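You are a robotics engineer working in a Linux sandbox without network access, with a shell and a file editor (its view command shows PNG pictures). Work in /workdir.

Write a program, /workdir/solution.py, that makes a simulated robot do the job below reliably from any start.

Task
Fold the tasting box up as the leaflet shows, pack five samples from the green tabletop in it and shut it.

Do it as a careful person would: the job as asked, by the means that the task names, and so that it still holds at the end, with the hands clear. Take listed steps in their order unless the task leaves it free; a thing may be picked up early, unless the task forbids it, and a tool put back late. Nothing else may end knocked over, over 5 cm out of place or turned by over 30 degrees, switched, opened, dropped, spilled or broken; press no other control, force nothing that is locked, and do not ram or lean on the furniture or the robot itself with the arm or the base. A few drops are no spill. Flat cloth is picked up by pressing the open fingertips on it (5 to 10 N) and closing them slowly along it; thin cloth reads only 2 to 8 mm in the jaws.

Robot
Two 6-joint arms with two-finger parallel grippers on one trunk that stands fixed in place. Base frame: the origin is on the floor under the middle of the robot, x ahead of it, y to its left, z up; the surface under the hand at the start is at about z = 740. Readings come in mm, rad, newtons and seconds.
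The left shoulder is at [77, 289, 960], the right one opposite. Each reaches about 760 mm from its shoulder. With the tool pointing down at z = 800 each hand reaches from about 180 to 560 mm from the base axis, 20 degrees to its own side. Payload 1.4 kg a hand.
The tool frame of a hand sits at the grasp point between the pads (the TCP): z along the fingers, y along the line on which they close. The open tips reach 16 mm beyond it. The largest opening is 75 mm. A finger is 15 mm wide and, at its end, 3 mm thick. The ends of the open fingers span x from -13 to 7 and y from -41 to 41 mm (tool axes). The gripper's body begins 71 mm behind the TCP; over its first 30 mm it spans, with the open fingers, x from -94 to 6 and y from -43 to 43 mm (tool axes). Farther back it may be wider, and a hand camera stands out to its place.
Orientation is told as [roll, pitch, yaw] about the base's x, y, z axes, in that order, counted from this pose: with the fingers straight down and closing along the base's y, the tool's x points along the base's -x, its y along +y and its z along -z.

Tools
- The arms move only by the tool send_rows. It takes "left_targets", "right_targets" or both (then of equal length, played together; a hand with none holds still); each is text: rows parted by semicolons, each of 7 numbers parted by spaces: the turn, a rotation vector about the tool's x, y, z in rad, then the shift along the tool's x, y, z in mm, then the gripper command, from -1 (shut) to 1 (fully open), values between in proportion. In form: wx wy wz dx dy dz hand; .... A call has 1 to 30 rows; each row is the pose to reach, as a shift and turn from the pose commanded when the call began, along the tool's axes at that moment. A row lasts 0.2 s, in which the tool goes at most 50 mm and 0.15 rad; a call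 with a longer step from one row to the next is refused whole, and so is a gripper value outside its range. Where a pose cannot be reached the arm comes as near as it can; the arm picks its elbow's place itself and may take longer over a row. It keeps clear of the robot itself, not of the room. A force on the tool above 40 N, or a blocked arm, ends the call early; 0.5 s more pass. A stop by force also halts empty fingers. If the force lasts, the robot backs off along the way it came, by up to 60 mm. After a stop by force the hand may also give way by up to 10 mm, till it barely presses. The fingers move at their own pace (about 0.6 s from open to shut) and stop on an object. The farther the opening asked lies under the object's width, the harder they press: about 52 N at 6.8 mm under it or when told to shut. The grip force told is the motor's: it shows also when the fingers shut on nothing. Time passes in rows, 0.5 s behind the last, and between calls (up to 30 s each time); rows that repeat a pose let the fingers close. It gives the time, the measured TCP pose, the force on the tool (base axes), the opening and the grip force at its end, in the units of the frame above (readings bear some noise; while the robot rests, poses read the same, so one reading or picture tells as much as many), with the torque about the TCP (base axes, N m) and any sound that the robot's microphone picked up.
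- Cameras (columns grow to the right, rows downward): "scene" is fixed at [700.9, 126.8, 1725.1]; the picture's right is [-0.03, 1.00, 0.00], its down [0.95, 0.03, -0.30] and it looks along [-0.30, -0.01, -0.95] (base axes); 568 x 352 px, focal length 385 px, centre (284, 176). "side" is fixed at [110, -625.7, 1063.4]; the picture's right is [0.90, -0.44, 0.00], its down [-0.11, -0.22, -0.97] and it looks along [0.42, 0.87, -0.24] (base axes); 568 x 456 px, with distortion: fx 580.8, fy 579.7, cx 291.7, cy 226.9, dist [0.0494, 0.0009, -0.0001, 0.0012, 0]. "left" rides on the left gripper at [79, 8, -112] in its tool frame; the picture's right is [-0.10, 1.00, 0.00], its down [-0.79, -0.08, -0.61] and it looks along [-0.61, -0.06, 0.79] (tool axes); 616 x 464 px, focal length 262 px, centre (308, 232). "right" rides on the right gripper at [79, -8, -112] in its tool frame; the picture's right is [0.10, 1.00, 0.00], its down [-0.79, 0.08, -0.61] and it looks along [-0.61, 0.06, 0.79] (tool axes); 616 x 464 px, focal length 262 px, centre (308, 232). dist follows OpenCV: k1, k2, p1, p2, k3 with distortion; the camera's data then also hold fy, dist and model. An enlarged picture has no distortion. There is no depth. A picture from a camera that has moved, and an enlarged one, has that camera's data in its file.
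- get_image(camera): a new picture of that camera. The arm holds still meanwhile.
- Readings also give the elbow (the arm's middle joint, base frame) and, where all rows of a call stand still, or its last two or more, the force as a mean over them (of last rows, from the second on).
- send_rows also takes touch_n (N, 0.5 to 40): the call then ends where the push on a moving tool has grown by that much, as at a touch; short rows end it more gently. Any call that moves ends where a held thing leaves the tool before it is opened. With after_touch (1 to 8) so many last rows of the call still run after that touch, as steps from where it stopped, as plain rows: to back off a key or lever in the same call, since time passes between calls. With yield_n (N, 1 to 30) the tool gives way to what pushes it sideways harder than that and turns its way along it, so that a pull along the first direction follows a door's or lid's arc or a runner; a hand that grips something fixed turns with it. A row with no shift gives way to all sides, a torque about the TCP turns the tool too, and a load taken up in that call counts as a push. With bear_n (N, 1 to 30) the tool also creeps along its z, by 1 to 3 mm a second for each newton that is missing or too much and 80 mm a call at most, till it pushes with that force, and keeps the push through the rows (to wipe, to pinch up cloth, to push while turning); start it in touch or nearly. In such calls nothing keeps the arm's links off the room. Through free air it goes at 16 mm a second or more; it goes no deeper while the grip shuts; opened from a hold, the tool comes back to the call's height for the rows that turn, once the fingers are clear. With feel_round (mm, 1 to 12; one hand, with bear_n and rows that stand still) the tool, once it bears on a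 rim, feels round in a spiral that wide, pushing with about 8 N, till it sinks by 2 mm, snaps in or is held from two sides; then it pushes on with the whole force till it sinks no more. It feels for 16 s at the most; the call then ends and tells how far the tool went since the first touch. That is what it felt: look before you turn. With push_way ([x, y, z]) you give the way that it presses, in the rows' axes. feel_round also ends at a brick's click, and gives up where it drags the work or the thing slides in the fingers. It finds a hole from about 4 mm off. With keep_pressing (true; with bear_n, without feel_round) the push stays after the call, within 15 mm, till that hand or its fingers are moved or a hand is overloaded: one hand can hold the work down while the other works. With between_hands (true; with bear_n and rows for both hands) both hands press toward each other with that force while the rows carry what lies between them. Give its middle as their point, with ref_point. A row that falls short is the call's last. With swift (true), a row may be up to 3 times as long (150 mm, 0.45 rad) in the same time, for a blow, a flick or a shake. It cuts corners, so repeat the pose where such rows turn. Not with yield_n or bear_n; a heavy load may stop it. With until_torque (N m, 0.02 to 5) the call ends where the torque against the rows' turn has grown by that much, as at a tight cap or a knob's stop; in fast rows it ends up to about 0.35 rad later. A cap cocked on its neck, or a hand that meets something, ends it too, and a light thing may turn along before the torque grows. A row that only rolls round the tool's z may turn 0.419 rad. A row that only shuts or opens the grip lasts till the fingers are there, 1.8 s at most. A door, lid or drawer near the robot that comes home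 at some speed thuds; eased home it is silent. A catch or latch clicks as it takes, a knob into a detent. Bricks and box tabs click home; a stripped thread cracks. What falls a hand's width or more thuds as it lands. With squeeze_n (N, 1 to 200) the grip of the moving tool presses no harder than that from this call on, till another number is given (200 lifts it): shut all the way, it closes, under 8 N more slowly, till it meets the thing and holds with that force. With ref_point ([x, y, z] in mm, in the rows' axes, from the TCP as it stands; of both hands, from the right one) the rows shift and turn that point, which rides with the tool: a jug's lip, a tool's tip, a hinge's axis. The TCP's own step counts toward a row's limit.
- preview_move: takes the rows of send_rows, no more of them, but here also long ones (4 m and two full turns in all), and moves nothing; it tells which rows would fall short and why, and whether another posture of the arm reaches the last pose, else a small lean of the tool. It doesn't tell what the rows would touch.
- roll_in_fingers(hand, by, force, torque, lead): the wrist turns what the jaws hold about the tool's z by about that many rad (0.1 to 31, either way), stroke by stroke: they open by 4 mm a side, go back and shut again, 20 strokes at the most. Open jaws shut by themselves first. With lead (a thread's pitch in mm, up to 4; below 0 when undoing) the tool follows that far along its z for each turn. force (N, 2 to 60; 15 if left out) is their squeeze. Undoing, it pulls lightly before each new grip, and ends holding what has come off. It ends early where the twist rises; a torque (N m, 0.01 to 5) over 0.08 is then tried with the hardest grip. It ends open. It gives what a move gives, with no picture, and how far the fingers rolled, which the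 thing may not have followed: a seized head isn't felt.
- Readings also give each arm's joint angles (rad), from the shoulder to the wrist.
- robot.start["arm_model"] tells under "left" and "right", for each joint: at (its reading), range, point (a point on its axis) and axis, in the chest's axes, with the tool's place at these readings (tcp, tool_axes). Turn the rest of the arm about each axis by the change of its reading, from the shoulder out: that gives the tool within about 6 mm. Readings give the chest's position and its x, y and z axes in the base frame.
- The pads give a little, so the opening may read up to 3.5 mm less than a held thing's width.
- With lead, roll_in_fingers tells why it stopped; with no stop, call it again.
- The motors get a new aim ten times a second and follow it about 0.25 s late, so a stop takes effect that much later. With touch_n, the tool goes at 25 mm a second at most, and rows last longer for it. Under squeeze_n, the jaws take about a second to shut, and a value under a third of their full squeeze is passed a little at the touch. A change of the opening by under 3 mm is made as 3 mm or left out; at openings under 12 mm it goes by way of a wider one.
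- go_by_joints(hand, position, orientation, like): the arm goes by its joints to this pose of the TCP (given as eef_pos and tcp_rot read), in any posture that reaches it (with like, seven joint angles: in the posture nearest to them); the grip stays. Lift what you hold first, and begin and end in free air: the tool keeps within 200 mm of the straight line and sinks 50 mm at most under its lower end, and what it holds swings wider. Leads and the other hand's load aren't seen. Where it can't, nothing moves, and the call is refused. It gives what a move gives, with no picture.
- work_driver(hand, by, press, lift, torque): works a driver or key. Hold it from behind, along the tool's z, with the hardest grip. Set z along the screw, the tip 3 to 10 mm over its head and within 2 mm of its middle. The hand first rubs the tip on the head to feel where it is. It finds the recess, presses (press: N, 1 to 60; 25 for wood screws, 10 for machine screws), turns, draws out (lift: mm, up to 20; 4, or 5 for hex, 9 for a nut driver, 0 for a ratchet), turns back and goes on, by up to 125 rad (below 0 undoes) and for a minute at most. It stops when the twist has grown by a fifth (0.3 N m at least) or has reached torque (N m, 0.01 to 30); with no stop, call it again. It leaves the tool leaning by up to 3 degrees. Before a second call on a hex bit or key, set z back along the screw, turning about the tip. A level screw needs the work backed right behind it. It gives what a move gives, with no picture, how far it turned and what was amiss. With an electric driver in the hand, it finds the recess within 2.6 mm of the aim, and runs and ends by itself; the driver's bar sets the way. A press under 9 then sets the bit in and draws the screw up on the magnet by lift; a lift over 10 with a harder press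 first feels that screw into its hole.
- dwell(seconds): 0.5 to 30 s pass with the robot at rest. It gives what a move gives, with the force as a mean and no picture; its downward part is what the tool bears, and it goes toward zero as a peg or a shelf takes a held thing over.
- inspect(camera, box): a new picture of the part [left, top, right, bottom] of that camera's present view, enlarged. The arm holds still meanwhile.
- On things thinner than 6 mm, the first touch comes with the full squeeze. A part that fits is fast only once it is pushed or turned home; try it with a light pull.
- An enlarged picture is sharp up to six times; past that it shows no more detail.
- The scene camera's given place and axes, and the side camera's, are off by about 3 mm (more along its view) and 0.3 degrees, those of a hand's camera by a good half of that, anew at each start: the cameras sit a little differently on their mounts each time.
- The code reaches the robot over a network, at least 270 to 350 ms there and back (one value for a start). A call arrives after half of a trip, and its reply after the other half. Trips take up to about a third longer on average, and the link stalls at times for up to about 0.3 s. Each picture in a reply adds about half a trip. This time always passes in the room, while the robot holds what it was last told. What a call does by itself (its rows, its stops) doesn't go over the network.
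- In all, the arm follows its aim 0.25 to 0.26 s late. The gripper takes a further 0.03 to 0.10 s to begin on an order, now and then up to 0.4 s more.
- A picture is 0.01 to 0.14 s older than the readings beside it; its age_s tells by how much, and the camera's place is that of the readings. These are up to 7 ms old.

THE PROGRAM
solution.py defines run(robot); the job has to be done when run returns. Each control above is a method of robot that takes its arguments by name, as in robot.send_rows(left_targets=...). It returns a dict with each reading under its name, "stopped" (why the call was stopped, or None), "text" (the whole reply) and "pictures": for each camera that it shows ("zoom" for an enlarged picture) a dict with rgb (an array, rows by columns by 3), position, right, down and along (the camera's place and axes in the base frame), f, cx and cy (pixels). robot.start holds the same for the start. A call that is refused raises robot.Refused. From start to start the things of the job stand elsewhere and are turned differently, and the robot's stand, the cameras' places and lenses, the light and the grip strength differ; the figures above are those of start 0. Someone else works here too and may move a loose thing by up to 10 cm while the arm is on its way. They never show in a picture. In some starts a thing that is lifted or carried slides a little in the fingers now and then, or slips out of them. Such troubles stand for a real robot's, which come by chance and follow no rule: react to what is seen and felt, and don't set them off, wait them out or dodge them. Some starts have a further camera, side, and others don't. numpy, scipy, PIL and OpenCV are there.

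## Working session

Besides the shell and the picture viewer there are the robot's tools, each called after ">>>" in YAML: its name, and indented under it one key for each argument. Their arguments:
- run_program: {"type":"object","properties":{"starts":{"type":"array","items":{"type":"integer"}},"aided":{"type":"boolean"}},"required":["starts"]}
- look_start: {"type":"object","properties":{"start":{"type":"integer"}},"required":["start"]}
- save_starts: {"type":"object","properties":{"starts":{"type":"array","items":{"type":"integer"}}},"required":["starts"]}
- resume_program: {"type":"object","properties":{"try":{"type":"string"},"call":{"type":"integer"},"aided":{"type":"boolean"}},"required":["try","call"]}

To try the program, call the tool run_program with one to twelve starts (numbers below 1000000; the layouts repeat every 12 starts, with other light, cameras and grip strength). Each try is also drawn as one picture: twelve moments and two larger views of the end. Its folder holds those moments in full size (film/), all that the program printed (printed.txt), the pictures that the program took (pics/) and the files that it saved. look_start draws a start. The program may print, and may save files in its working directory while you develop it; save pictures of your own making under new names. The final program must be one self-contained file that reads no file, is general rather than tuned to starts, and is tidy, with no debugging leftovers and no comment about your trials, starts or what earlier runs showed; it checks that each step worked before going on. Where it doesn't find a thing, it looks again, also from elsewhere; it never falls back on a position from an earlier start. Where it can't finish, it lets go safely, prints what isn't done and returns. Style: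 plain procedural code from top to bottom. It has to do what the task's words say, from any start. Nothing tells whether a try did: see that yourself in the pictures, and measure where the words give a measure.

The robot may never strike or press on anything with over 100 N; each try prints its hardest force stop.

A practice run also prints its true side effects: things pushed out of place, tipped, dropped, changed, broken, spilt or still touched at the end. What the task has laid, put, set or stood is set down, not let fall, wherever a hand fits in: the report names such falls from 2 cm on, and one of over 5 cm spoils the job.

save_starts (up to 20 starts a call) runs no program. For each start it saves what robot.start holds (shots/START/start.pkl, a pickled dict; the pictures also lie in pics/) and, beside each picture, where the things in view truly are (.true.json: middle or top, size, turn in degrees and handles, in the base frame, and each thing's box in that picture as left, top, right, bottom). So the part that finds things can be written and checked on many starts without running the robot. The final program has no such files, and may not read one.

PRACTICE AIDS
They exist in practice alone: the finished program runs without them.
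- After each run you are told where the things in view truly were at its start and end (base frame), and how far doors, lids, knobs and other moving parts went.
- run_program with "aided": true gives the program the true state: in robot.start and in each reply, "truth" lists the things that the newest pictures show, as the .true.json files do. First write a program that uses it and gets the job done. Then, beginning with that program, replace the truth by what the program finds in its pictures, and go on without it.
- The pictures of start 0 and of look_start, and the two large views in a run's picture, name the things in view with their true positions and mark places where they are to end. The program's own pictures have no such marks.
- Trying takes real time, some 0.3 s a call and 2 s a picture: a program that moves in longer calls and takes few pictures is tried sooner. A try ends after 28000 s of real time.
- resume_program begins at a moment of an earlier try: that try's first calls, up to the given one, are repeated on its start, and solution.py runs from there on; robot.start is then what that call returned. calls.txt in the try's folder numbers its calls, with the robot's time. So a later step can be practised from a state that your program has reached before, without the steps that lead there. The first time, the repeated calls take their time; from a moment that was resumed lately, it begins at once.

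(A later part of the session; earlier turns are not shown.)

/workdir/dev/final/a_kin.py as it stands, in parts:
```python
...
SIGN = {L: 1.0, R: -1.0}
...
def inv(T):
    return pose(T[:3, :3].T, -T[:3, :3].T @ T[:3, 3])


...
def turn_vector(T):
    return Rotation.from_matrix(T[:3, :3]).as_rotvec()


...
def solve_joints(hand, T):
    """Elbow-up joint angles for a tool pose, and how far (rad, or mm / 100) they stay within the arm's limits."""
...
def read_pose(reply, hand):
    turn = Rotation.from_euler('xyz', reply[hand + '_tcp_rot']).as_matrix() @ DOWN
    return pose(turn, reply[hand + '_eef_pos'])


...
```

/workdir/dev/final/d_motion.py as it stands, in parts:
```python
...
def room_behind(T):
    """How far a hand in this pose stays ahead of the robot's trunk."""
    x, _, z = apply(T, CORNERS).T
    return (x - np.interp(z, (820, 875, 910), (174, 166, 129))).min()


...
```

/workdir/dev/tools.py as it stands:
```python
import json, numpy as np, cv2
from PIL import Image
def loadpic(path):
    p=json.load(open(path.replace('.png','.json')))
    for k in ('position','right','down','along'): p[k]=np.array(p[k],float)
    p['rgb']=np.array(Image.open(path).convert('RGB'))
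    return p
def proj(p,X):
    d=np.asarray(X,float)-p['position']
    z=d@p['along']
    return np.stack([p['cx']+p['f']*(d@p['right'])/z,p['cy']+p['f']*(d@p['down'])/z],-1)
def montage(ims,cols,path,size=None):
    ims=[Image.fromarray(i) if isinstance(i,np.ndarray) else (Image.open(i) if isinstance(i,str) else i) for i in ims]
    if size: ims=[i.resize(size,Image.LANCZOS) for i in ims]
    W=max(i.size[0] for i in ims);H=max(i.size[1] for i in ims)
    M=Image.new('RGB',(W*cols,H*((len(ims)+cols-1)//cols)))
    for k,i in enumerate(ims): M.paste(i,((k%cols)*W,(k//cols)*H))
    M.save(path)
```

```bash
cd /workdir; cat > /tmp/res2.py <<'E'
import sys
exec(open('/workdir/dev/fin.py').read())
run_, hand, a, b = sys.argv[1], sys.argv[2], int(sys.argv[3]), int(sys.argv[4])
log = pickle.load(open('/workdir/runs/%s/log.pkl' % run_, 'rb'))['log']
np.set_printoptions(precision=2, suppress=True, linewidth=220)
for e in log:
    if a <= e['n'] <= b and e['call'] in ('send_rows','go_by_joints'):
        cmd, aim, slip, push = e['arm'][hand]
        M = read_pose(e['r'], hand)
        (qc,m), qm = solve_joints(hand, cmd), solve_joints(hand, M)[0]
        print(e['n'], qc, 'm%.2f'%m, ((qc-qm)*1000).round().astype(int), e['r'][hand+'_joint angles'], 'behind %.0f'%room_behind(cmd), 'push', np.abs(push[:3]).sum().round(), np.array(e['r'][hand+'_wrist_force']).round())
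E
python3 /tmp/res2.py 068_start203 left 134 156; grep -n "^1[45][0-9]" runs/068_start203/calls.txt | sed -n 5,12p | cut -c1-300
```

```text
134 [ 0.84  0.47  2.31  0.37  1.57 -0.45] m0.75 [ -1  35   8 -29   0   2] [0.843, 0.436, 0.0, 2.297, 0.396, 1.566, -0.449] behind 0 push 7.0 [-0.  1.  8.]
135 [ 0.81  0.53  2.31  0.33  1.51 -0.49] m0.75 [-23  82  21 -71 -62 -26] [0.831, 0.45, 0.0, 2.288, 0.398, 1.569, -0.461] behind 0 push 23.0 [-7. -1. 25.]
136 [ 0.71  0.58  2.18  0.5   1.35 -0.61] m0.87 [-14  66  23 -70 -56 -32] [0.721, 0.508, 0.0, 2.162, 0.572, 1.405, -0.581] behind 16 push 19.0 [-4.  0. 20.]
137 [ 0.63  0.65  2.06  0.61  1.28 -0.73] m0.92 [ -13   72   11 -106  -11  -45] [0.642, 0.583, 0.0, 2.051, 0.717, 1.288, -0.679] behind 40 push 19.0 [-4.  0. 20.]
138 [ 0.56  0.76  1.92  0.77  1.18 -0.83] m0.77 [  -8   63    7 -110    9  -43] [0.572, 0.691, 0.0, 1.92, 0.878, 1.175, -0.789] behind 47 push 19.0 [-4.  1. 17.]
139 [ 0.5   0.89  1.75  0.95  1.11 -0.95] m0.59 [  -9   68   -5 -122   21  -38] [0.51, 0.824, 0.0, 1.759, 1.072, 1.089, -0.908] behind 58 push 18.0 [-3. -1. 16.]
140 [ 0.8   0.27  2.18  0.7   1.55 -0.5 ] m0.84 [ -3   9 -21  17   8 -13] [0.803, 0.26, 0.0, 2.199, 0.682, 1.539, -0.485] behind 22 push 0.0 [-4.  3.  0.]
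143 [ 0.81  0.48  2.3   0.37  1.57 -0.46] m0.76 [ -2  31  14 -28  -5   6] [0.81, 0.449, 0.0, 2.281, 0.4, 1.571, -0.468] behind 8 push 7.0 [ 0. -3.  8.]
144 [ 0.79  0.54  2.3   0.33  1.51 -0.49] m0.75 [-14  78  31 -74 -69 -21] [0.806, 0.459, 0.0, 2.274, 0.4, 1.574, -0.475] behind 3 push 23.0 [-6. -1. 25.]
145 [ 0.68  0.59  2.16  0.52  1.35 -0.63] m0.89 [-10  71  16 -63 -54 -31] [0.695, 0.518, 0.0, 2.145, 0.581, 1.401, -0.597] behind 24 push 19.0 [-4.  0. 19.]
146 [ 0.6   0.67  2.03  0.63  1.28 -0.74] m0.91 [ -12   70    9 -109   -1  -44] [0.616, 0.602, 0.0, 2.025, 0.737, 1.279, -0.7] behind 49 push 19.0 [-4. -0. 18.]
147 [ 0.53  0.79  1.88  0.79  1.2  -0.85] m0.75 [ -16  102  -11 -117   -1  -65] [0.552, 0.684, 0.0, 1.89, 0.904, 1.197, -0.789] behind 60 push 19.0 [-6.  0.  7.]
148 [ 0.47  0.93  1.7   0.97  1.12 -0.97] m0.57 [ -15  113  -28 -126   14  -66] [0.487, 0.813, 0.0, 1.73, 1.094, 1.107, -0.901] behind 71 push 18.0 [-6.  0.  9.]
149 [ 0.78  0.28  2.16  0.7   1.55 -0.51] m0.83 [ -20   39   60 -136   17  -54] [0.796, 0.243, 0.0, 2.103, 0.838, 1.532, -0.459] behind 29 push 0.0 [-4.  2. -2.]
152 [ 0.75  0.51  2.24  0.39  1.57 -0.52] m0.81 [ -16   86   49 -166    5  -47] [0.764, 0.424, 0.0, 2.196, 0.559, 1.56, -0.475] behind 28 push 7.0 [ 1. -0.  4.]
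153 [ 0.73  0.57  2.25  0.35  1.5  -0.54] m0.80 [ -18   99   31 -159  -16  -52] [0.752, 0.475, 0.0, 2.218, 0.513, 1.52, -0.482] behind 22 push 23.0 [-1.  0.  4.]
154 [ 0.69  0.6   2.16  0.5   1.37 -0.61] m0.90 [ -15  101   14 -139  -62  -48] [0.703, 0.497, 0.0, 2.14, 0.637, 1.429, -0.559] behind 27 push 19.0 [-4.  3.  6.]
155 [ 0.73  0.31  2.12  0.71  1.55 -0.54] m0.82 [  -8   47   56 -135   15  -41] [0.742, 0.265, 0.0, 2.065, 0.848, 1.536, -0.494] behind 45 push 0.0 [-4.  4.  1.]
144:144 370.0 s send_rows
145:145 373.0 s send_rows
146:146 375.0 s send_rows
147:147 377.6 s send_rows
148:148 380.3 s send_rows
149:149 384.4 s send_rows
150:150 384.6 s get_image
151:151 385.2 s inspect
```

```bash
cd /workdir; cat > /tmp/k.py <<'E'
import pickle
log = pickle.load(open('/workdir/runs/068_start203/log.pkl', 'rb'))['log']
for e in log:
    if e['n'] in (145,146,147,148):
        print(e['n'], {k:v for k,v in e['r'].items() if not k.startswith('right') and k not in ('truth','chest position','chest axes')})
E
python3 /tmp/k.py; grep -n "#14[3-9]" runs/068_start203/verb.txt | cut -c1-400
```

```text
145 {'stopped': None, 't': 373.0, 'left_eef_pos': [254.1, 133.9, 762.3], 'left_tcp_rot': [-0.197, -0.009, -1.281], 'left_wrist_force': [-4.1, 0.3, 18.7], 'left_wrist_torque': [0.25, -0.7, 0.09], 'left_gripper_width': 60.5, 'left_grasp_force': 9.5, 'left_joint angles': [0.695, 0.518, 0.0, 2.145, 0.581, 1.401, -0.597], 'left_elbow': [176.0, 204.1, 1189.1], "left joints allow a turn about the tool's z of": [0.873, -2.793]}
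146 {'stopped': None, 't': 375.0, 'left_eef_pos': [257.5, 134.7, 765.8], 'left_tcp_rot': [-0.363, -0.012, -1.281], 'left_wrist_force': [-3.9, -0.4, 17.5], 'left_wrist_torque': [0.22, -0.49, 0.01], 'left_gripper_width': 50.4, 'left_grasp_force': 4.2, 'left_joint angles': [0.616, 0.602, 0.0, 2.025, 0.737, 1.279, -0.7], 'left_elbow': [197.8, 201.9, 1177.1], "left joints allow a turn about the tool's z of": [1.222, -2.967]}
147 {'stopped': None, 't': 377.6, 'left_eef_pos': [265.3, 136.8, 773.9], 'left_tcp_rot': [-0.498, -0.012, -1.272], 'left_wrist_force': [-6.3, 0.5, 6.8], 'left_wrist_torque': [0.16, -0.31, 0.09], 'left_gripper_width': 36.0, 'left_grasp_force': 7.9, 'left_joint angles': [0.552, 0.684, 0.0, 1.89, 0.904, 1.197, -0.789], 'left_elbow': [219.0, 202.0, 1165.0], "left joints allow a turn about the tool's z of": [1.222, -2.967]}
148 {'stopped': None, 't': 380.3, 'left_eef_pos': [271.2, 138.7, 776.7], 'left_tcp_rot': [-0.665, -0.012, -1.265], 'left_wrist_force': [-5.7, 0.5, 8.9], 'left_wrist_torque': [0.18, -0.31, -0.08], 'left_gripper_width': 34.8, 'left_grasp_force': 10.4, 'left_joint angles': [0.487, 0.813, 0.0, 1.73, 1.094, 1.107, -0.901], 'left_elbow': [247.0, 201.1, 1140.9], "left joints allow a turn about the tool's z of": [1.047, -3.142]}
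73: 367   #143 rock_side l[-116   12    0] e[-1  2 -2] F[ 0 -3  8] w74.4 N0 
74: 370   #144 rock_side l[-114   12   -2] e[-3  2  0] F[-6 -1 25] w64.6 N15 
75: 373   #145 rock_side l[-114   12    5] e[-1  2  0] F[-4  0 19] w60.5 N10 
76: 375   #146 rock_side l[-113   11    9] e[-4  1  0] F[-4  0 18] w50.4 N4 
77: 378   #147 rock_side l[-108   11   18] e[-5  1  6] F[-6  0  7] w36.0 N8 
78: 380   #148 rock_side l[-105   10   22] e[-9  0 12] F[-6  0  9] w34.8 N10 
79: 384   #149 raise_side l[-122   10   90] e[-8  0 24] F[-4  2 -2] w74.9 N0 
```

```bash
cd /workdir; cat > /tmp/res3.py <<'E'
import sys
exec(open('/workdir/dev/fin.py').read())
np.set_printoptions(precision=0, suppress=True, linewidth=220)
for d in sorted(glob.glob('/workdir/runs/068_start*')):
  log = pickle.load(open(d+'/log.pkl', 'rb'))['log']
  for hand in SIGN:
    rows=[]; last=None
    for e in log:
        if e['call'] in ('get_image','inspect') and hand+'_eef_pos' in e['r']:
            cmd, aim, slip, push = e['arm'][hand]
            if push.any() or aim[2,3]-16-740<40 or 0.8<e['r'][hand+'_gripper_width']<12: continue
            if last is not None and np.allclose(last,cmd): continue
            last=cmd
            M = read_pose(e['r'], hand); D=inv(cmd)@M
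            rows.append((e['n'], np.linalg.norm(D[:3,3]), 1000*np.linalg.norm(turn_vector(D)), 1000*np.abs(solve_joints(hand,cmd)[0]-solve_joints(hand,M)[0]).max()))
    r=np.array(rows); print(d[-3:], hand[0], len(r), 'mm', np.percentile(r[:,1],(50,90,100)), 'mrad', np.percentile(r[:,2],(50,90,100)), 'q', np.percentile(r[:,3],(50,90,100)), r[r[:,2].argmax(),0], r[r[:,3].argmax(),0])
E
python3 /tmp/res3.py
```

```text
Traceback (most recent call last):
  File "/tmp/res3.py", line 16, in <module>
    r=np.array(rows); print(d[-3:], hand[0], len(r), 'mm', np.percentile(r[:,1],(50,90,100)), 'mrad', np.percentile(r[:,2],(50,90,100)), 'q', np.percentile(r[:,3],(50,90,100)), r[r[:,2].argmax(),0], r[r[:,3].argmax(),0])
                                                                         ~^^^^^
IndexError: too many indices for array: array is 1-dimensional, but 2 were indexed
```

```bash
cd /workdir; python3 - <<'E'
import pickle
log = pickle.load(open('/workdir/runs/068_start200/log.pkl', 'rb'))['log']
for e in log[:6]: print(e['call'], list(e['r'])[:8])
E
sed -i "s/    for e in log:/    R_={}\n    for e in log:\n        R_.update(e['r']); e=dict(e,r=dict(R_))/" /tmp/res3.py; python3 /tmp/res3.py
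```

```text
send_rows ['stopped', 't', 'left_eef_pos', 'left_tcp_rot', 'left_wrist_force', 'left_mean force', 'left_wrist_torque', 'left_gripper_width']
get_image ['stopped', 'taken']
inspect ['stopped', '2.05 times; it has an f, cx and cy of its own']
send_rows ['stopped', 't', 'left_eef_pos', 'left_tcp_rot', 'left_wrist_force', 'left_mean force', 'left_wrist_torque', 'left_gripper_width']
get_image ['stopped', 'taken']
send_rows ['stopped', 't', 'left_eef_pos', 'left_tcp_rot', 'left_wrist_force', 'left_mean force', 'left_wrist_torque', 'left_gripper_width']
200 l 56 mm [ 5. 10. 15.] mrad [20. 29. 50.] q [20. 27. 41.] 289.0 289.0
200 r 36 mm [ 7. 11. 15.] mrad [24. 32. 44.] q [20. 31. 37.] 393.0 364.0
201 l 63 mm [ 6. 10. 21.] mrad [21. 33. 54.] q [19. 26. 56.] 322.0 130.0
201 r 43 mm [ 8. 13. 19.] mrad [24. 35. 58.] q [22. 33. 46.] 413.0 435.0
202 l 52 mm [ 6. 12. 16.] mrad [20. 30. 50.] q [22. 30. 42.] 7.0 76.0
202 r 41 mm [10. 15. 18.] mrad [23. 37. 65.] q [24. 38. 53.] 350.0 373.0
203 l 77 mm [25. 30. 31.] mrad [47. 71. 82.] q [103. 159. 187.] 231.0 322.0
203 r 16 mm [ 8. 11. 18.] mrad [25. 35. 36.] q [20. 29. 35.] 55.0 55.0
204 l 47 mm [ 5. 10. 17.] mrad [22. 31. 49.] q [20. 29. 35.] 9.0 27.0
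204 r 41 mm [ 8. 14. 20.] mrad [23. 44. 63.] q [22. 39. 45.] 363.0 363.0
205 l 55 mm [ 6. 10. 14.] mrad [21. 29. 54.] q [20. 25. 43.] 298.0 298.0
205 r 36 mm [ 8. 14. 15.] mrad [25. 33. 53.] q [23. 35. 51.] 388.0 358.0
206 l 54 mm [ 5. 10. 14.] mrad [19. 29. 37.] q [19. 24. 28.] 298.0 9.0
206 r 36 mm [ 7. 12. 15.] mrad [26. 42. 47.] q [22. 34. 40.] 357.0 386.0
207 l 60 mm [ 6. 11. 18.] mrad [20. 30. 50.] q [22. 29. 40.] 7.0 130.0
207 r 44 mm [ 9. 16. 24.] mrad [25. 44. 68.] q [23. 46. 63.] 401.0 466.0
208 l 56 mm [ 5.  9. 15.] mrad [19. 33. 57.] q [20. 27. 44.] 25.0 294.0
208 r 39 mm [ 8. 12. 14.] mrad [25. 35. 46.] q [24. 34. 39.] 406.0 406.0
209 l 76 mm [ 4. 12. 19.] mrad [24. 30. 56.] q [21. 27. 46.] 19.0 69.0
209 r 18 mm [ 7. 10. 11.] mrad [25. 39. 56.] q [22. 25. 28.] 63.0 60.0
210 l 60 mm [ 6. 11. 18.] mrad [22. 33. 52.] q [20. 26. 59.] 7.0 112.0
210 r 41 mm [10. 15. 18.] mrad [23. 35. 60.] q [22. 30. 45.] 443.0 443.0
211 l 53 mm [ 5. 11. 15.] mrad [20. 33. 49.] q [21. 28. 38.] 283.0 283.0
211 r 40 mm [ 7. 12. 15.] mrad [22. 31. 45.] q [22. 37. 58.] 379.0 332.0
```

```bash
cd /workdir; for r in runs/068_start2*; do grep -B2 -A2 "STOP" $r/verb.txt | cut -c1-150 | sed "s/^/${r: -3} /"; done | head -70; grep -h " crease_side\| dwell" runs/068_start2*/verb.txt | awk '{print}' | cut -c1-100 | head -50
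```

```text
201  299 #126 look l moved 2: ns=49 x=456 y=99 yaw=17 
201  304   #127 crease_side l[-93  10   1] e[-2  0 -2] F[-2 -2 16] w74.5 N0 
201  304 #128 send_rows STOP stopped in row 21 (left hand): the force on the tool passed its limit at 40 N (the readings are from after the stop); the com
201  312   #129 let_go l[-53   8  62] e[ 2 -2 -8] F[ 0 -1 -3] w46.8 N0 
201  312 #130 look moved 33: ns=57 x=486 y=113 yaw=18 
201 --
201  330 #141 look l moved 0: ns=58 x=408 y=156 yaw=14 
201  336   #142 crease_side l[-87  11   1] e[-1  1 -2] F[ 0 -1 16] w75.0 N0 
201  336 #143 send_rows STOP stopped in row 22 (left hand): the force on the tool passed its limit at 40 N (the readings are from after the stop); the com
201  344   #144 let_go l[-47   9 105] e[ 4 -2 -5] F[-2 -1 -2] w50.8 N0 
201  344 #146 look moved 46: ns=62 x=453 y=169 yaw=16 
201 --
201  991   #381 settle r[  11 -260   36] e[ 1 -1  0] F[0 0 3] w55.2 N0 
201  996   #382 pack_one r[  10 -259    7] e[-1 -1 -1] F[-1 -1  4] w24.6 N22 
201  996 #383 send_rows STOP stopped in row 11 (right hand): the held thing left the tool; the commanded pose is now the measured one {'stopped in row 11 
201 1003   #384 let_go r[  45 -105  123] e[3 2 0] F[-1  0 -3] w22.1 N0 
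201 1003 #385 look moved 2: front=90 top=83 inner=97 back=37 lid=1 flap=55 ns=90 nfe=90 nbe=80 nw=91 fs=90 ffe=90 fbe=87 fw=93 x=421 y=82 yaw=-1 
207  296   #126 rock_side l[115   8  -4] e[ 1 -2 -2] F[ 4 -1 20] w67.3 N15 
207  298   #127 rock_side l[113   9   4] e[-1 -1 -1] F[ 6  0 17] w66.4 N10 
207  298 #128 send_rows STOP stopped in row 6 (left hand): the force on the tool passed its limit at 40 N (the readings are from after the stop); the comm
207  304   #129 let_go l[107   8 107] e[ 6 -1 -3] F[ 0  0 -3] w75.0 N0 
207  304 #130 look moved 1: ns=33 fs=5 x=425 y=210 yaw=14 
207 --
207  701 #270 look r moved 11: front=36 top=1 inner=2 ns=83 nfe=82 nbe=88 fs=82 ffe=76 fbe=83 x=449 y=116 yaw=-1 
207  711   #272 roll_front r[ 36 -75  34] e[ 1 -5 -7] F[-7 -7  8] w59.5 N0 
207  711 #273 send_rows STOP stopped in row 8 (right hand): the held thing left the tool; the commanded pose is now the measured one {'stopped in row 8 (r
207  717   #274 let_go r[ 26 -65  63] e[ 1  0 -7] F[-7 -7  0] w49.1 N0 
207  720   #275 let_go l[-94  56 107] e[ 3 -2 -3] F[-1 -1 -4] w24.1 N0 
209  309 #123 look l moved 6: fs=69 x=392 y=133 yaw=10 
209  316   #124 crease_side l[85 10  0] e[-1  0 -3] F[ 0  0 17] w75.0 N0 
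209  316 #125 send_rows STOP stopped in row 17 (left hand): the force on the tool passed its limit at 40 N (the readings are from after the stop); the com
209  323   #126 let_go l[ 54  11 107] e[ 3  1 -3] F[ 0  1 -4] w60.0 N0 
209  328   #129 let_go l[ 35  10 148] e[ 3  1 -3] F[ 0  1 -4] w75.0 N0 
210  278 #108 look l moved 4: ns=69 x=506 y=182 yaw=0 
210  284   #109 crease_side l[-88  10   0] e[-2  0 -3] F[ 3 -2 16] w74.8 N0 
210  284 #110 send_rows STOP stopped in row 21 (left hand): the force on the tool passed its limit at 40 N (the readings are from after the stop); the com
210  292   #111 let_go l[-70   6  45] e[ 3 -3 -5] F[-1  0 -1] w50.6 N0 
210  292 #112 look moved 19: ns=71 x=525 y=182 yaw=1 
211  267 #110 look l moved 6: fs=19 x=313 y=50 yaw=-24 
211  272   #111 rock_side l[112   9  -1] e[-2 -1 -2] F[-2  2  9] w74.9 N0 
211  272 #112 send_rows STOP stopped in row 4 (left hand): the force on the tool passed its limit at 40 N (the readings are from after the stop); the comm
211  276   #113 let_go l[119   8 110] e[ 6 -1  0] F[-1  1 -3] w75.1 N0 
211  276 #114 look moved 4: fs=19 x=310 y=52 yaw=-24 
 297   #125 crease_side l[88  9  0] e[-2 -1 -3] F[ 2 -1 17] w74.9 N0 
 303   #126 crease_side l[66 10  7] e[2 0 0] F[ 5 -2 12] w28.5 N3 
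 324   #131 crease_side l[84 10  0] e[-2  0 -3] F[-2  2 17] w74.9 N0 
 329   #132 crease_side l[64 10  8] e[3 0 1] F[ 4 -2 11] w30.7 N3 
 457   #188 crease_side l[-94  12   2] e[-2  2 -1] F[ 1 -2 15] w74.9 N0 
 463   #189 crease_side l[-75  11   7] e[-7  1  1] F[-6  0 16] w24.3 N3 
 482   #194 crease_side l[-89  11   2] e[-3  1 -1] F[ 0 -1 15] w74.9 N0 
 488   #195 crease_side l[-69  10   8] e[-5  0  1] F[-7 -1 17] w28.2 N3 
 304   #127 crease_side l[-93  10   1] e[-2  0 -2] F[-2 -2 16] w74.5 N0 
 336   #142 crease_side l[-87  11   1] e[-1  1 -2] F[ 0 -1 16] w75.0 N0 
 354   #151 crease_side l[-88  10   1] e[-2  0 -2] F[-2 -2 17] w74.8 N0 
 360   #152 crease_side l[-71   9   8] e[-7 -1  0] F[-7  0 15] w28.6 N2 
 518   #220 crease_side l[89  8  0] e[-2 -2 -3] F[ 6 -2 17] w74.5 N0 
 523   #221 crease_side l[70  8  7] e[ 6 -2  0] F[ 5 -1 13] w27.5 N0 
 544   #226 crease_side l[83  7  0] e[-3 -3 -3] F[-3  2 17] w75.0 N0 
 550   #227 crease_side l[65  7  8] e[ 6 -3  1] F[ 5  0 11] w30.0 N3 
 287   #118 crease_side l[91  8  0] e[-1 -2 -3] F[-1  2 18] w74.9 N0 
 292   #119 crease_side l[68  7  7] e[ 2 -3  0] F[ 4 -1 13] w27.0 N0 
 313   #124 crease_side l[83  9  0] e[-3 -1 -3] F[ 0  2 17] w74.5 N0 
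 319   #125 crease_side l[63  9  8] e[ 4 -1  1] F[ 4  0 12] w30.8 N3 
 391   #155 crease_side l[-99   7   1] e[-3 -3 -2] F[ 0 -1 18] w74.9 N0 
 397   #156 crease_side l[-78   5   6] e[-7 -5  0] F[-8  1 17] w22.0 N1 
 417   #161 crease_side l[-89   8   1] e[-3 -2 -2] F[-1 -1 18] w74.9 N0 
 423   #162 crease_side l[-70   7   7] e[-6 -3  0] F[-7  1 17] w27.7 N2 
 275   #111 crease_side l[90 10 -2] e[-1  0 -5] F[-3  2 16] w74.6 N0 
 281   #112 crease_side l[71 11  7] e[6 1 0] F[ 6  0 12] w27.6 N1 
 301   #117 crease_side l[84  9 -2] e[-2 -1 -5] F[ 0  0 16] w74.6 N0 
 307   #118 crease_side l[65  9  8] e[ 5 -1  1] F[ 4  0 10] w30.5 N3 
 266   #111 crease_side l[88  8 -2] e[-3 -2 -5] F[-1  2 16] w75.1 N0 
 272   #112 crease_side l[67  9  7] e[ 4 -1  0] F[ 3 -2 13] w29.6 N3 
 292   #117 crease_side l[83 10 -1] e[-3  0 -4] F[-3  2 17] w74.8 N0 
 298   #118 crease_side l[65 10  8] e[6 0 1] F[ 4  0 11] w31.0 N4 
 362   #143 crease_side l[-89  11   1] e[-2  1 -2] F[-1  0 16] w74.5 N0 
 368   #144 crease_side l[-71   9   7] e[-6 -1  0] F[-7  1 17] w27.5 N2 
 312   #132 crease_side l[-93  11   2] e[-2  1 -1] F[ 0 -1 17] w75.0 N0 
 318   #133 crease_side l[-74   8   7] e[-7 -2  1] F[-7  1 17] w25.2 N2 
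 446   #188 crease_side l[92 10  1] e[ 0  0 -2] F[ 2  1 17] w75.0 N0 
 452   #189 crease_side l[72 10  8] e[7 0 1] F[ 4  0 11] w25.8 N0 
 472   #194 crease_side l[86 10  1] e[ 0  0 -2] F[ 2  0 17] w75.0 N0 
 478   #195 crease_side l[66 11  9] e[4 1 1] F[ 4  0 13] w30.3 N3 
 300   #124 crease_side l[89  9  0] e[-1 -1 -3] F[-1  2 17] w74.9 N0 
 306   #125 crease_side l[70  9  7] e[ 6 -1  1] F[ 4  0 11] w28.1 N1 
 326   #130 crease_side l[85 10  0] e[-1  0 -3] F[ 2 -1 16] w74.9 N0 
 332   #131 crease_side l[68  9  8] e[ 7 -1  1] F[ 3  0 11] w30.0 N3 
 462   #187 crease_side l[-93  12   0] e[-2  2 -3] F[-1 -1 14] w74.9 N0 
 468   #188 crease_side l[-74  10   5] e[-8  0 -1] F[-8  1 16] w25.0 N3 
 406   #175 crease_side l[89  9 -1] e[-1 -1 -4] F[ 0  1 17] w74.6 N0 
 412   #176 crease_side l[66 10  6] e[2 0 0] F[ 4  1 11] w28.9 N3 
 433   #181 crease_side l[85  8 -1] e[-1 -2 -4] F[ 5 -2 18] w74.6 N0 
 439   #182 crease_side l[65  8  7] e[ 4 -2  0] F[ 4  1 11] w30.6 N4 
```

```bash
cd /workdir; for n in 202 204 208 211; do echo == $n; grep -n "samples \| sample x\|let_go\|drag way" runs/068_start$n/verb.txt | cut -c1-140; done
```

```text
== 202
9: 167 samples [[377, -107, 2], [612, -123, 2], [665, -67, -7], [468, -92, -15], [551, -95, 15]]
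145: 645   #238 find_samples l[-160  399  194] e[-1  1 -1] F[-5 -4 -3] w74.9 N0 r[-172 -564  193] e[-1 -2 -2] F[ 4 -4  1] w74.9 N0 
146: 645 samples [[377, -107, 3], [612, -124, 3], [468, -93, -15], [664, -69, -7], [551, -95, 15]]
199: 837 samples [[377, -108, 3], [612, -123, 3], [468, -93, -15], [665, -67, -7], [551, -95, 15]]
202: 848   #307 let_go r[ -36 -204  109] e[ 3  2 -1] F[-1  1 -4] w74.5 N0 
206: 854 samples [[612, -123, 3], [468, -92, -15], [420, -61, 2], [664, -69, -7], [551, -95, 15]]
209: 861 #314 sample x=419 y=-61 yaw=1 
222: 888 #328 sample x=468 y=-92 yaw=-15 
236: 917 #343 sample x=550 y=-94 yaw=15 
250: 947 #358 sample x=612 y=-124 yaw=3 
263: 975 drag way (75, array([-0.9, -0.4]))
265: 981 #373 sample x=666 y=-66 yaw=-7 
277:1003 samples [[585, -94, -5]]
280:1010 #388 sample x=586 y=-94 yaw=-4 
== 204
9: 160 samples [[538, -99, -3], [356, -115, 3], [613, -153, 9], [440, -108, 3], [494, -111, 0]]
129: 580   #216 find_samples l[-116  422  193] e[-1  3 -2] F[-5 -4 -3] w75.1 N0 r[-133 -541  194] e[-3  1 -1] F[ 5 -5  2] w75.1 N0 
130: 580 samples [[538, -99, -4], [440, -108, 3], [357, -115, 3], [613, -153, 9], [494, -111, 0]]
187: 772 samples [[538, -99, -4], [440, -108, 2], [356, -115, 3], [613, -153, 9], [494, -111, 0]]
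190: 779 #287 sample x=354 y=-115 yaw=4 
202: 805 #300 sample x=440 y=-108 yaw=4 
213: 829 #312 sample x=492 y=-112 yaw=4 
227: 861   #328 let_go r[ 125 -196  106] e[ 2 -1 -4] F[-1  0 -4] w75.1 N0 
231: 867 samples [[594, -41, 8], [613, -153, 9]]
234: 874 #335 sample x=612 y=-156 yaw=15 
245: 898 drag way (45, array([-0.9, -0.4]))
247: 904 #348 sample x=595 y=-44 yaw=10 
255: 920 samples [[544, -62, 9]]
258: 927 #359 sample x=545 y=-64 yaw=11 
== 208
9: 176 samples [[473, -257, -2], [540, -307, -18], [255, -246, 17], [341, -270, -12], [414, -265, -4]]
172: 746   #271 find_samples l[-116  418  194] e[-2  1 -1] F[-5 -5 -4] w74.5 N0 r[-120 -544  194] e[ 1  0 -1] F[ 5 -4  2] w75.0 N0 
173: 746 samples [[473, -257, -2], [540, -306, -17], [256, -247, 18], [341, -270, -12], [414, -265, -2]]
227: 937 samples [[473, -257, -1], [256, -247, 18], [540, -307, -18], [341, -270, -12], [414, -265, -4]]
230: 945 #339 sample x=253 y=-246 yaw=17 
241: 976   #352 let_go r[ -84 -373  109] e[ 7  0 -1] F[ 0  2 -3] w75.0 N0 
245: 981 samples [[373, -204, -13], [473, -257, -1], [540, -307, -18], [414, -266, -3]]
248: 988 #359 sample x=373 y=-203 yaw=-13 
259:1013 #371 sample x=415 y=-263 yaw=-3 
271:1040 #384 sample x=474 y=-257 yaw=-2 
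286:1072 #400 sample x=543 y=-307 yaw=-19 
== 211
9: 170 samples [[256, -229, -7], [322, -231, -2], [423, -198, 28], [537, -228, -9], [514, -104, 3]]
49: 276   #113 let_go l[119   8 110] e[ 6 -1  0] F[-1  1 -3] w75.1 N0 
167: 693   #262 find_samples l[-123  423  195] e[-1  1  0] F[-6 -4 -2] w74.7 N0 r[-150 -537  196] e[-2  1  1] F[ 4 -4  2] w75.1 N0 
168: 693 samples [[255, -229, -7], [322, -232, -2], [423, -198, 28], [537, -228, -9], [514, -104, 3]]
219: 881 samples [[256, -229, -7], [322, -232, -2], [423, -198, 28], [536, -228, -9], [514, -104, 3]]
222: 888 #328 sample x=255 y=-228 yaw=-9 
233: 920   #341 let_go r[ -96 -331  109] e[ 5  0 -1] F[ 0  1 -4] w75.1 N0 
237: 925 samples [[348, -180, -1], [423, -198, 28], [537, -228, -9], [514, -104, 3]]
240: 932 #348 sample x=348 y=-178 yaw=-1 
251: 958 #360 sample x=423 y=-196 yaw=28 
263: 984 #373 sample x=516 y=-102 yaw=-0 
276:1012 #387 sample x=540 y=-225 yaw=-8 
```

```bash
cd /workdir; cat d12.sh; cat dev/dry.py 2>/dev/null | head -70; cat dev/sub.py; cat dev/x.py
```

```text
#!/bin/bash
# dry run on several starts (default all 12), two at a time
cd /workdir; a=(${@:-0 1 2 3 4 5 6 7 8 9 10 11}); h=$(( (${#a[@]}+1)/2 )); : > /tmp/d2
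V=1 python3 dev/dry2.py ${a[@]:0:$h} > /tmp/d1 2>&1 &
[ ${#a[@]} -gt 1 ] && V=1 python3 dev/dry2.py ${a[@]:$h} > /tmp/d2 2>&1; wait
cat /tmp/d1 /tmp/d2 | grep -v "^ *[0-9]* *#\|====\|blank x\|samples \[\|table edge\|place.*fs=" | grep -v "~~~\|^$\|^  File\|^    " | cut -c1-300 | awk '!s[$0]++' | head -36
# dry run of solution.py against a perfect arm, to catch errors and reach problems
import sys,pickle,json,numpy as np
sys.path.insert(0,'/workdir');sys.path.insert(0,'/workdir/dev')
import os;os.chdir('/tmp')
from kin import *
import solution,shape
class Fake:
    class Refused(Exception): pass
    def __init__(s,n):
        s.start=pickle.load(open(f'/workdir/shots/{n}/start.pkl','rb'));s.T={h:read_pose(s.start,h) for h in SIGN};s.t=0;s.n=0;s.w={h:75 for h in SIGN}
        s.start['truth']=[dict(name='tasting box',centre=[*map(float,sys.argv[2:4])]+[741] if len(sys.argv)>2 else [370,120,741],yaw=float(sys.argv[4]) if len(sys.argv)>4 else 0,tilt=0)]
        if os.environ.get('RHO'): s.start['truth']+=[dict(name='tasting box '+n,now=float(os.environ['RHO'])) for n in ('left side','right side')]
        if os.environ.get('T0'):
            import glob
            run,t=os.environ['T0'].split(':'); s.t=s.start['t']=float(t)
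            e=[e for e in pickle.load(open(glob.glob('/workdir/runs/%s*/log.pkl'%run)[0],'rb')) if e['r']['t']<=s.t+.11][-1]
            s.T=dict(e['cmd']); s.start.update({k:v for k,v in e['r'].items() if k!='truth' or len(sys.argv)<3})
    def reply(s):
        r=dict(s.start);r['t']=s.t;s.n+=1
        for h in SIGN:
            r[h+'_gripper_width']=s.w[h] if s.w[h]>1 else float(os.environ.get('W0',3))
            r[h+'_eef_pos']=s.T[h][:3,3].tolist();r[h+'_tcp_rot']=Rot.from_matrix(s.T[h][:3,:3]@DOWN).as_euler('xyz').tolist()
        r['pictures']=dict(r['pictures'],zoom=r['pictures']['scene'])
        return r
    def send_rows(s,**k):
        worst=[999,999]
        R={h:[np.array(x.split(),float) for x in k[h+'_targets'].split(';')] for h in SIGN if h+'_targets' in k}

        for i in range(len(list(R.values())[0])):
            T={h:s.T[h]@pose(Rot.from_rotvec(R[h][i][:3]).as_matrix(),R[h][i][3:6]) if h in R else s.T[h] for h in SIGN}
            for h in R: s.w[h]=(R[h][i][6]+1)*37.5
            d,zb,zf=shape.clearance(T,s.w); worst=[min(worst[0],d),min(worst[1],*zb.values())]
        if worst[0]<25 or worst[1]<10: print('!!! call',s.n,'hands %.0f body height %.0f'%tuple(worst))
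        for h in SIGN:
            if h+'_targets' in k:
                rows=[np.array(x.split(),float) for x in k[h+'_targets'].split(';')];prev=np.eye(4)
                for x in rows:
                    D=pose(Rot.from_rotvec(x[:3]).as_matrix(),x[3:6]);E=inv(prev)@D;prev=D
                    assert np.linalg.norm(E[:3,3])<=50 and Rot.from_matrix(E[:3,:3]).magnitude()<=.15,'step'
                s.T[h]=s.T[h]@D
        s.t+=.2*len(rows)+.85
        return s.reply()
    def go_by_joints(s,hand,position,orientation,**k):
        s.T[hand]=pose(Rot.from_euler('xyz',orientation).as_matrix()@DOWN,position);return s.reply()
    def __getattr__(s,n): return lambda **k:s.reply()
f=Fake(int(sys.argv[1]));solution.run(f);print('time',f.t,'calls',f.n)
def sub(f,a,b,n=1):
    f=f if '/' in f else [x for x in __import__('glob').glob('/workdir/dev/final/'+f+'_*.py')][0]
    s=open(f).read(); assert s.count(a)>=1,(f,a); open(f,'w').write(s.replace(a,b) if n==0 else s.replace(a,b,n))
def redef(f,name,new):
    """replaces the top-level function `name` by the text `new`"""
    import re
    f=f if '/' in f else [x for x in __import__('glob').glob('/workdir/dev/final/'+f+'_*.py')][0]
    s=open(f).read(); i=s.index('def %s('%name) if s.startswith('def %s('%name) else s.index('\ndef %s('%name)+1
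    m=re.search(r'\n\n\n\S',s[i:]); j=i+m.start()+3 if m else len(s)
    open(f,'w').write((s[:i]+(new.strip('\n')+'\n\n\n' if new else '')+s[j:]).rstrip('\n')+'\n')
# experiment: staged drops, to practise the recovery
_put_in, _count = put_in, [0]
def put_in(z, overhang):
    _count[0] += 1
    seed = int(abs(sum(S.robot.start['left_eef_pos']) + S.robot.start['t']) * 10); rng = np.random.default_rng(seed + _count[0])
    S.__dict__.setdefault('staged', [])
    k = len(S.packed)
    if k not in (1, 3, 4) or k in S.staged: return _put_in(z, overhang)
    S.staged.append(k); mode = {1: 2, 3: seed % 3, 4: (1, 2, 3, 4, 5)[seed % 5]}[k]
    u = 54 - 29 * k; rise(R, 80); B = frame_of(S.box)
    if mode == 0: T = tool((u + rng.uniform(-10, 25), rng.uniform(-20, 10), 78), 90 + rng.uniform(-20, 20), (-5, -22))
    if mode == 1: T = tool((u + 20, -88, 78), 90 + rng.uniform(-30, 30), (-5, -22))
    if mode == 2: T = tool((u, -68 + rng.uniform(-5, 15), 78), 90 + rng.uniform(-15, 15), (-5, -22))
    if mode in (3, 5): T = tool((u + 45, 0, 78), 90, (-5, -22))
    if mode == 4:
        T = next((P for P in (tool((a, -290, 66), 90, (-b, 66)) for b in (0, 15, 30) for a in (0, -50, 40)) if reachable(R, P) and room_around({**S.box, 'y': S.box['y'] - 110}) > 0 and within_table(P[:2, 3]) > 30
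                  and cKDTree(S.fixtures).query(P[:2, 3])[0] > 60), tool((u, 0, 78), 90, (-5, -22)))
    if not reachable(R, T): print('skipped', mode); return _put_in(z, overhang)
    travel(R, T, 110 if mode == 4 else 80); wait(R, 2); play()
    wait(R, 4, 40); rise(R, 120); wait(R, 3, 0); play(); print('STAGED', mode, end=' '); say('STAGED', mode, truth())
    return False
```

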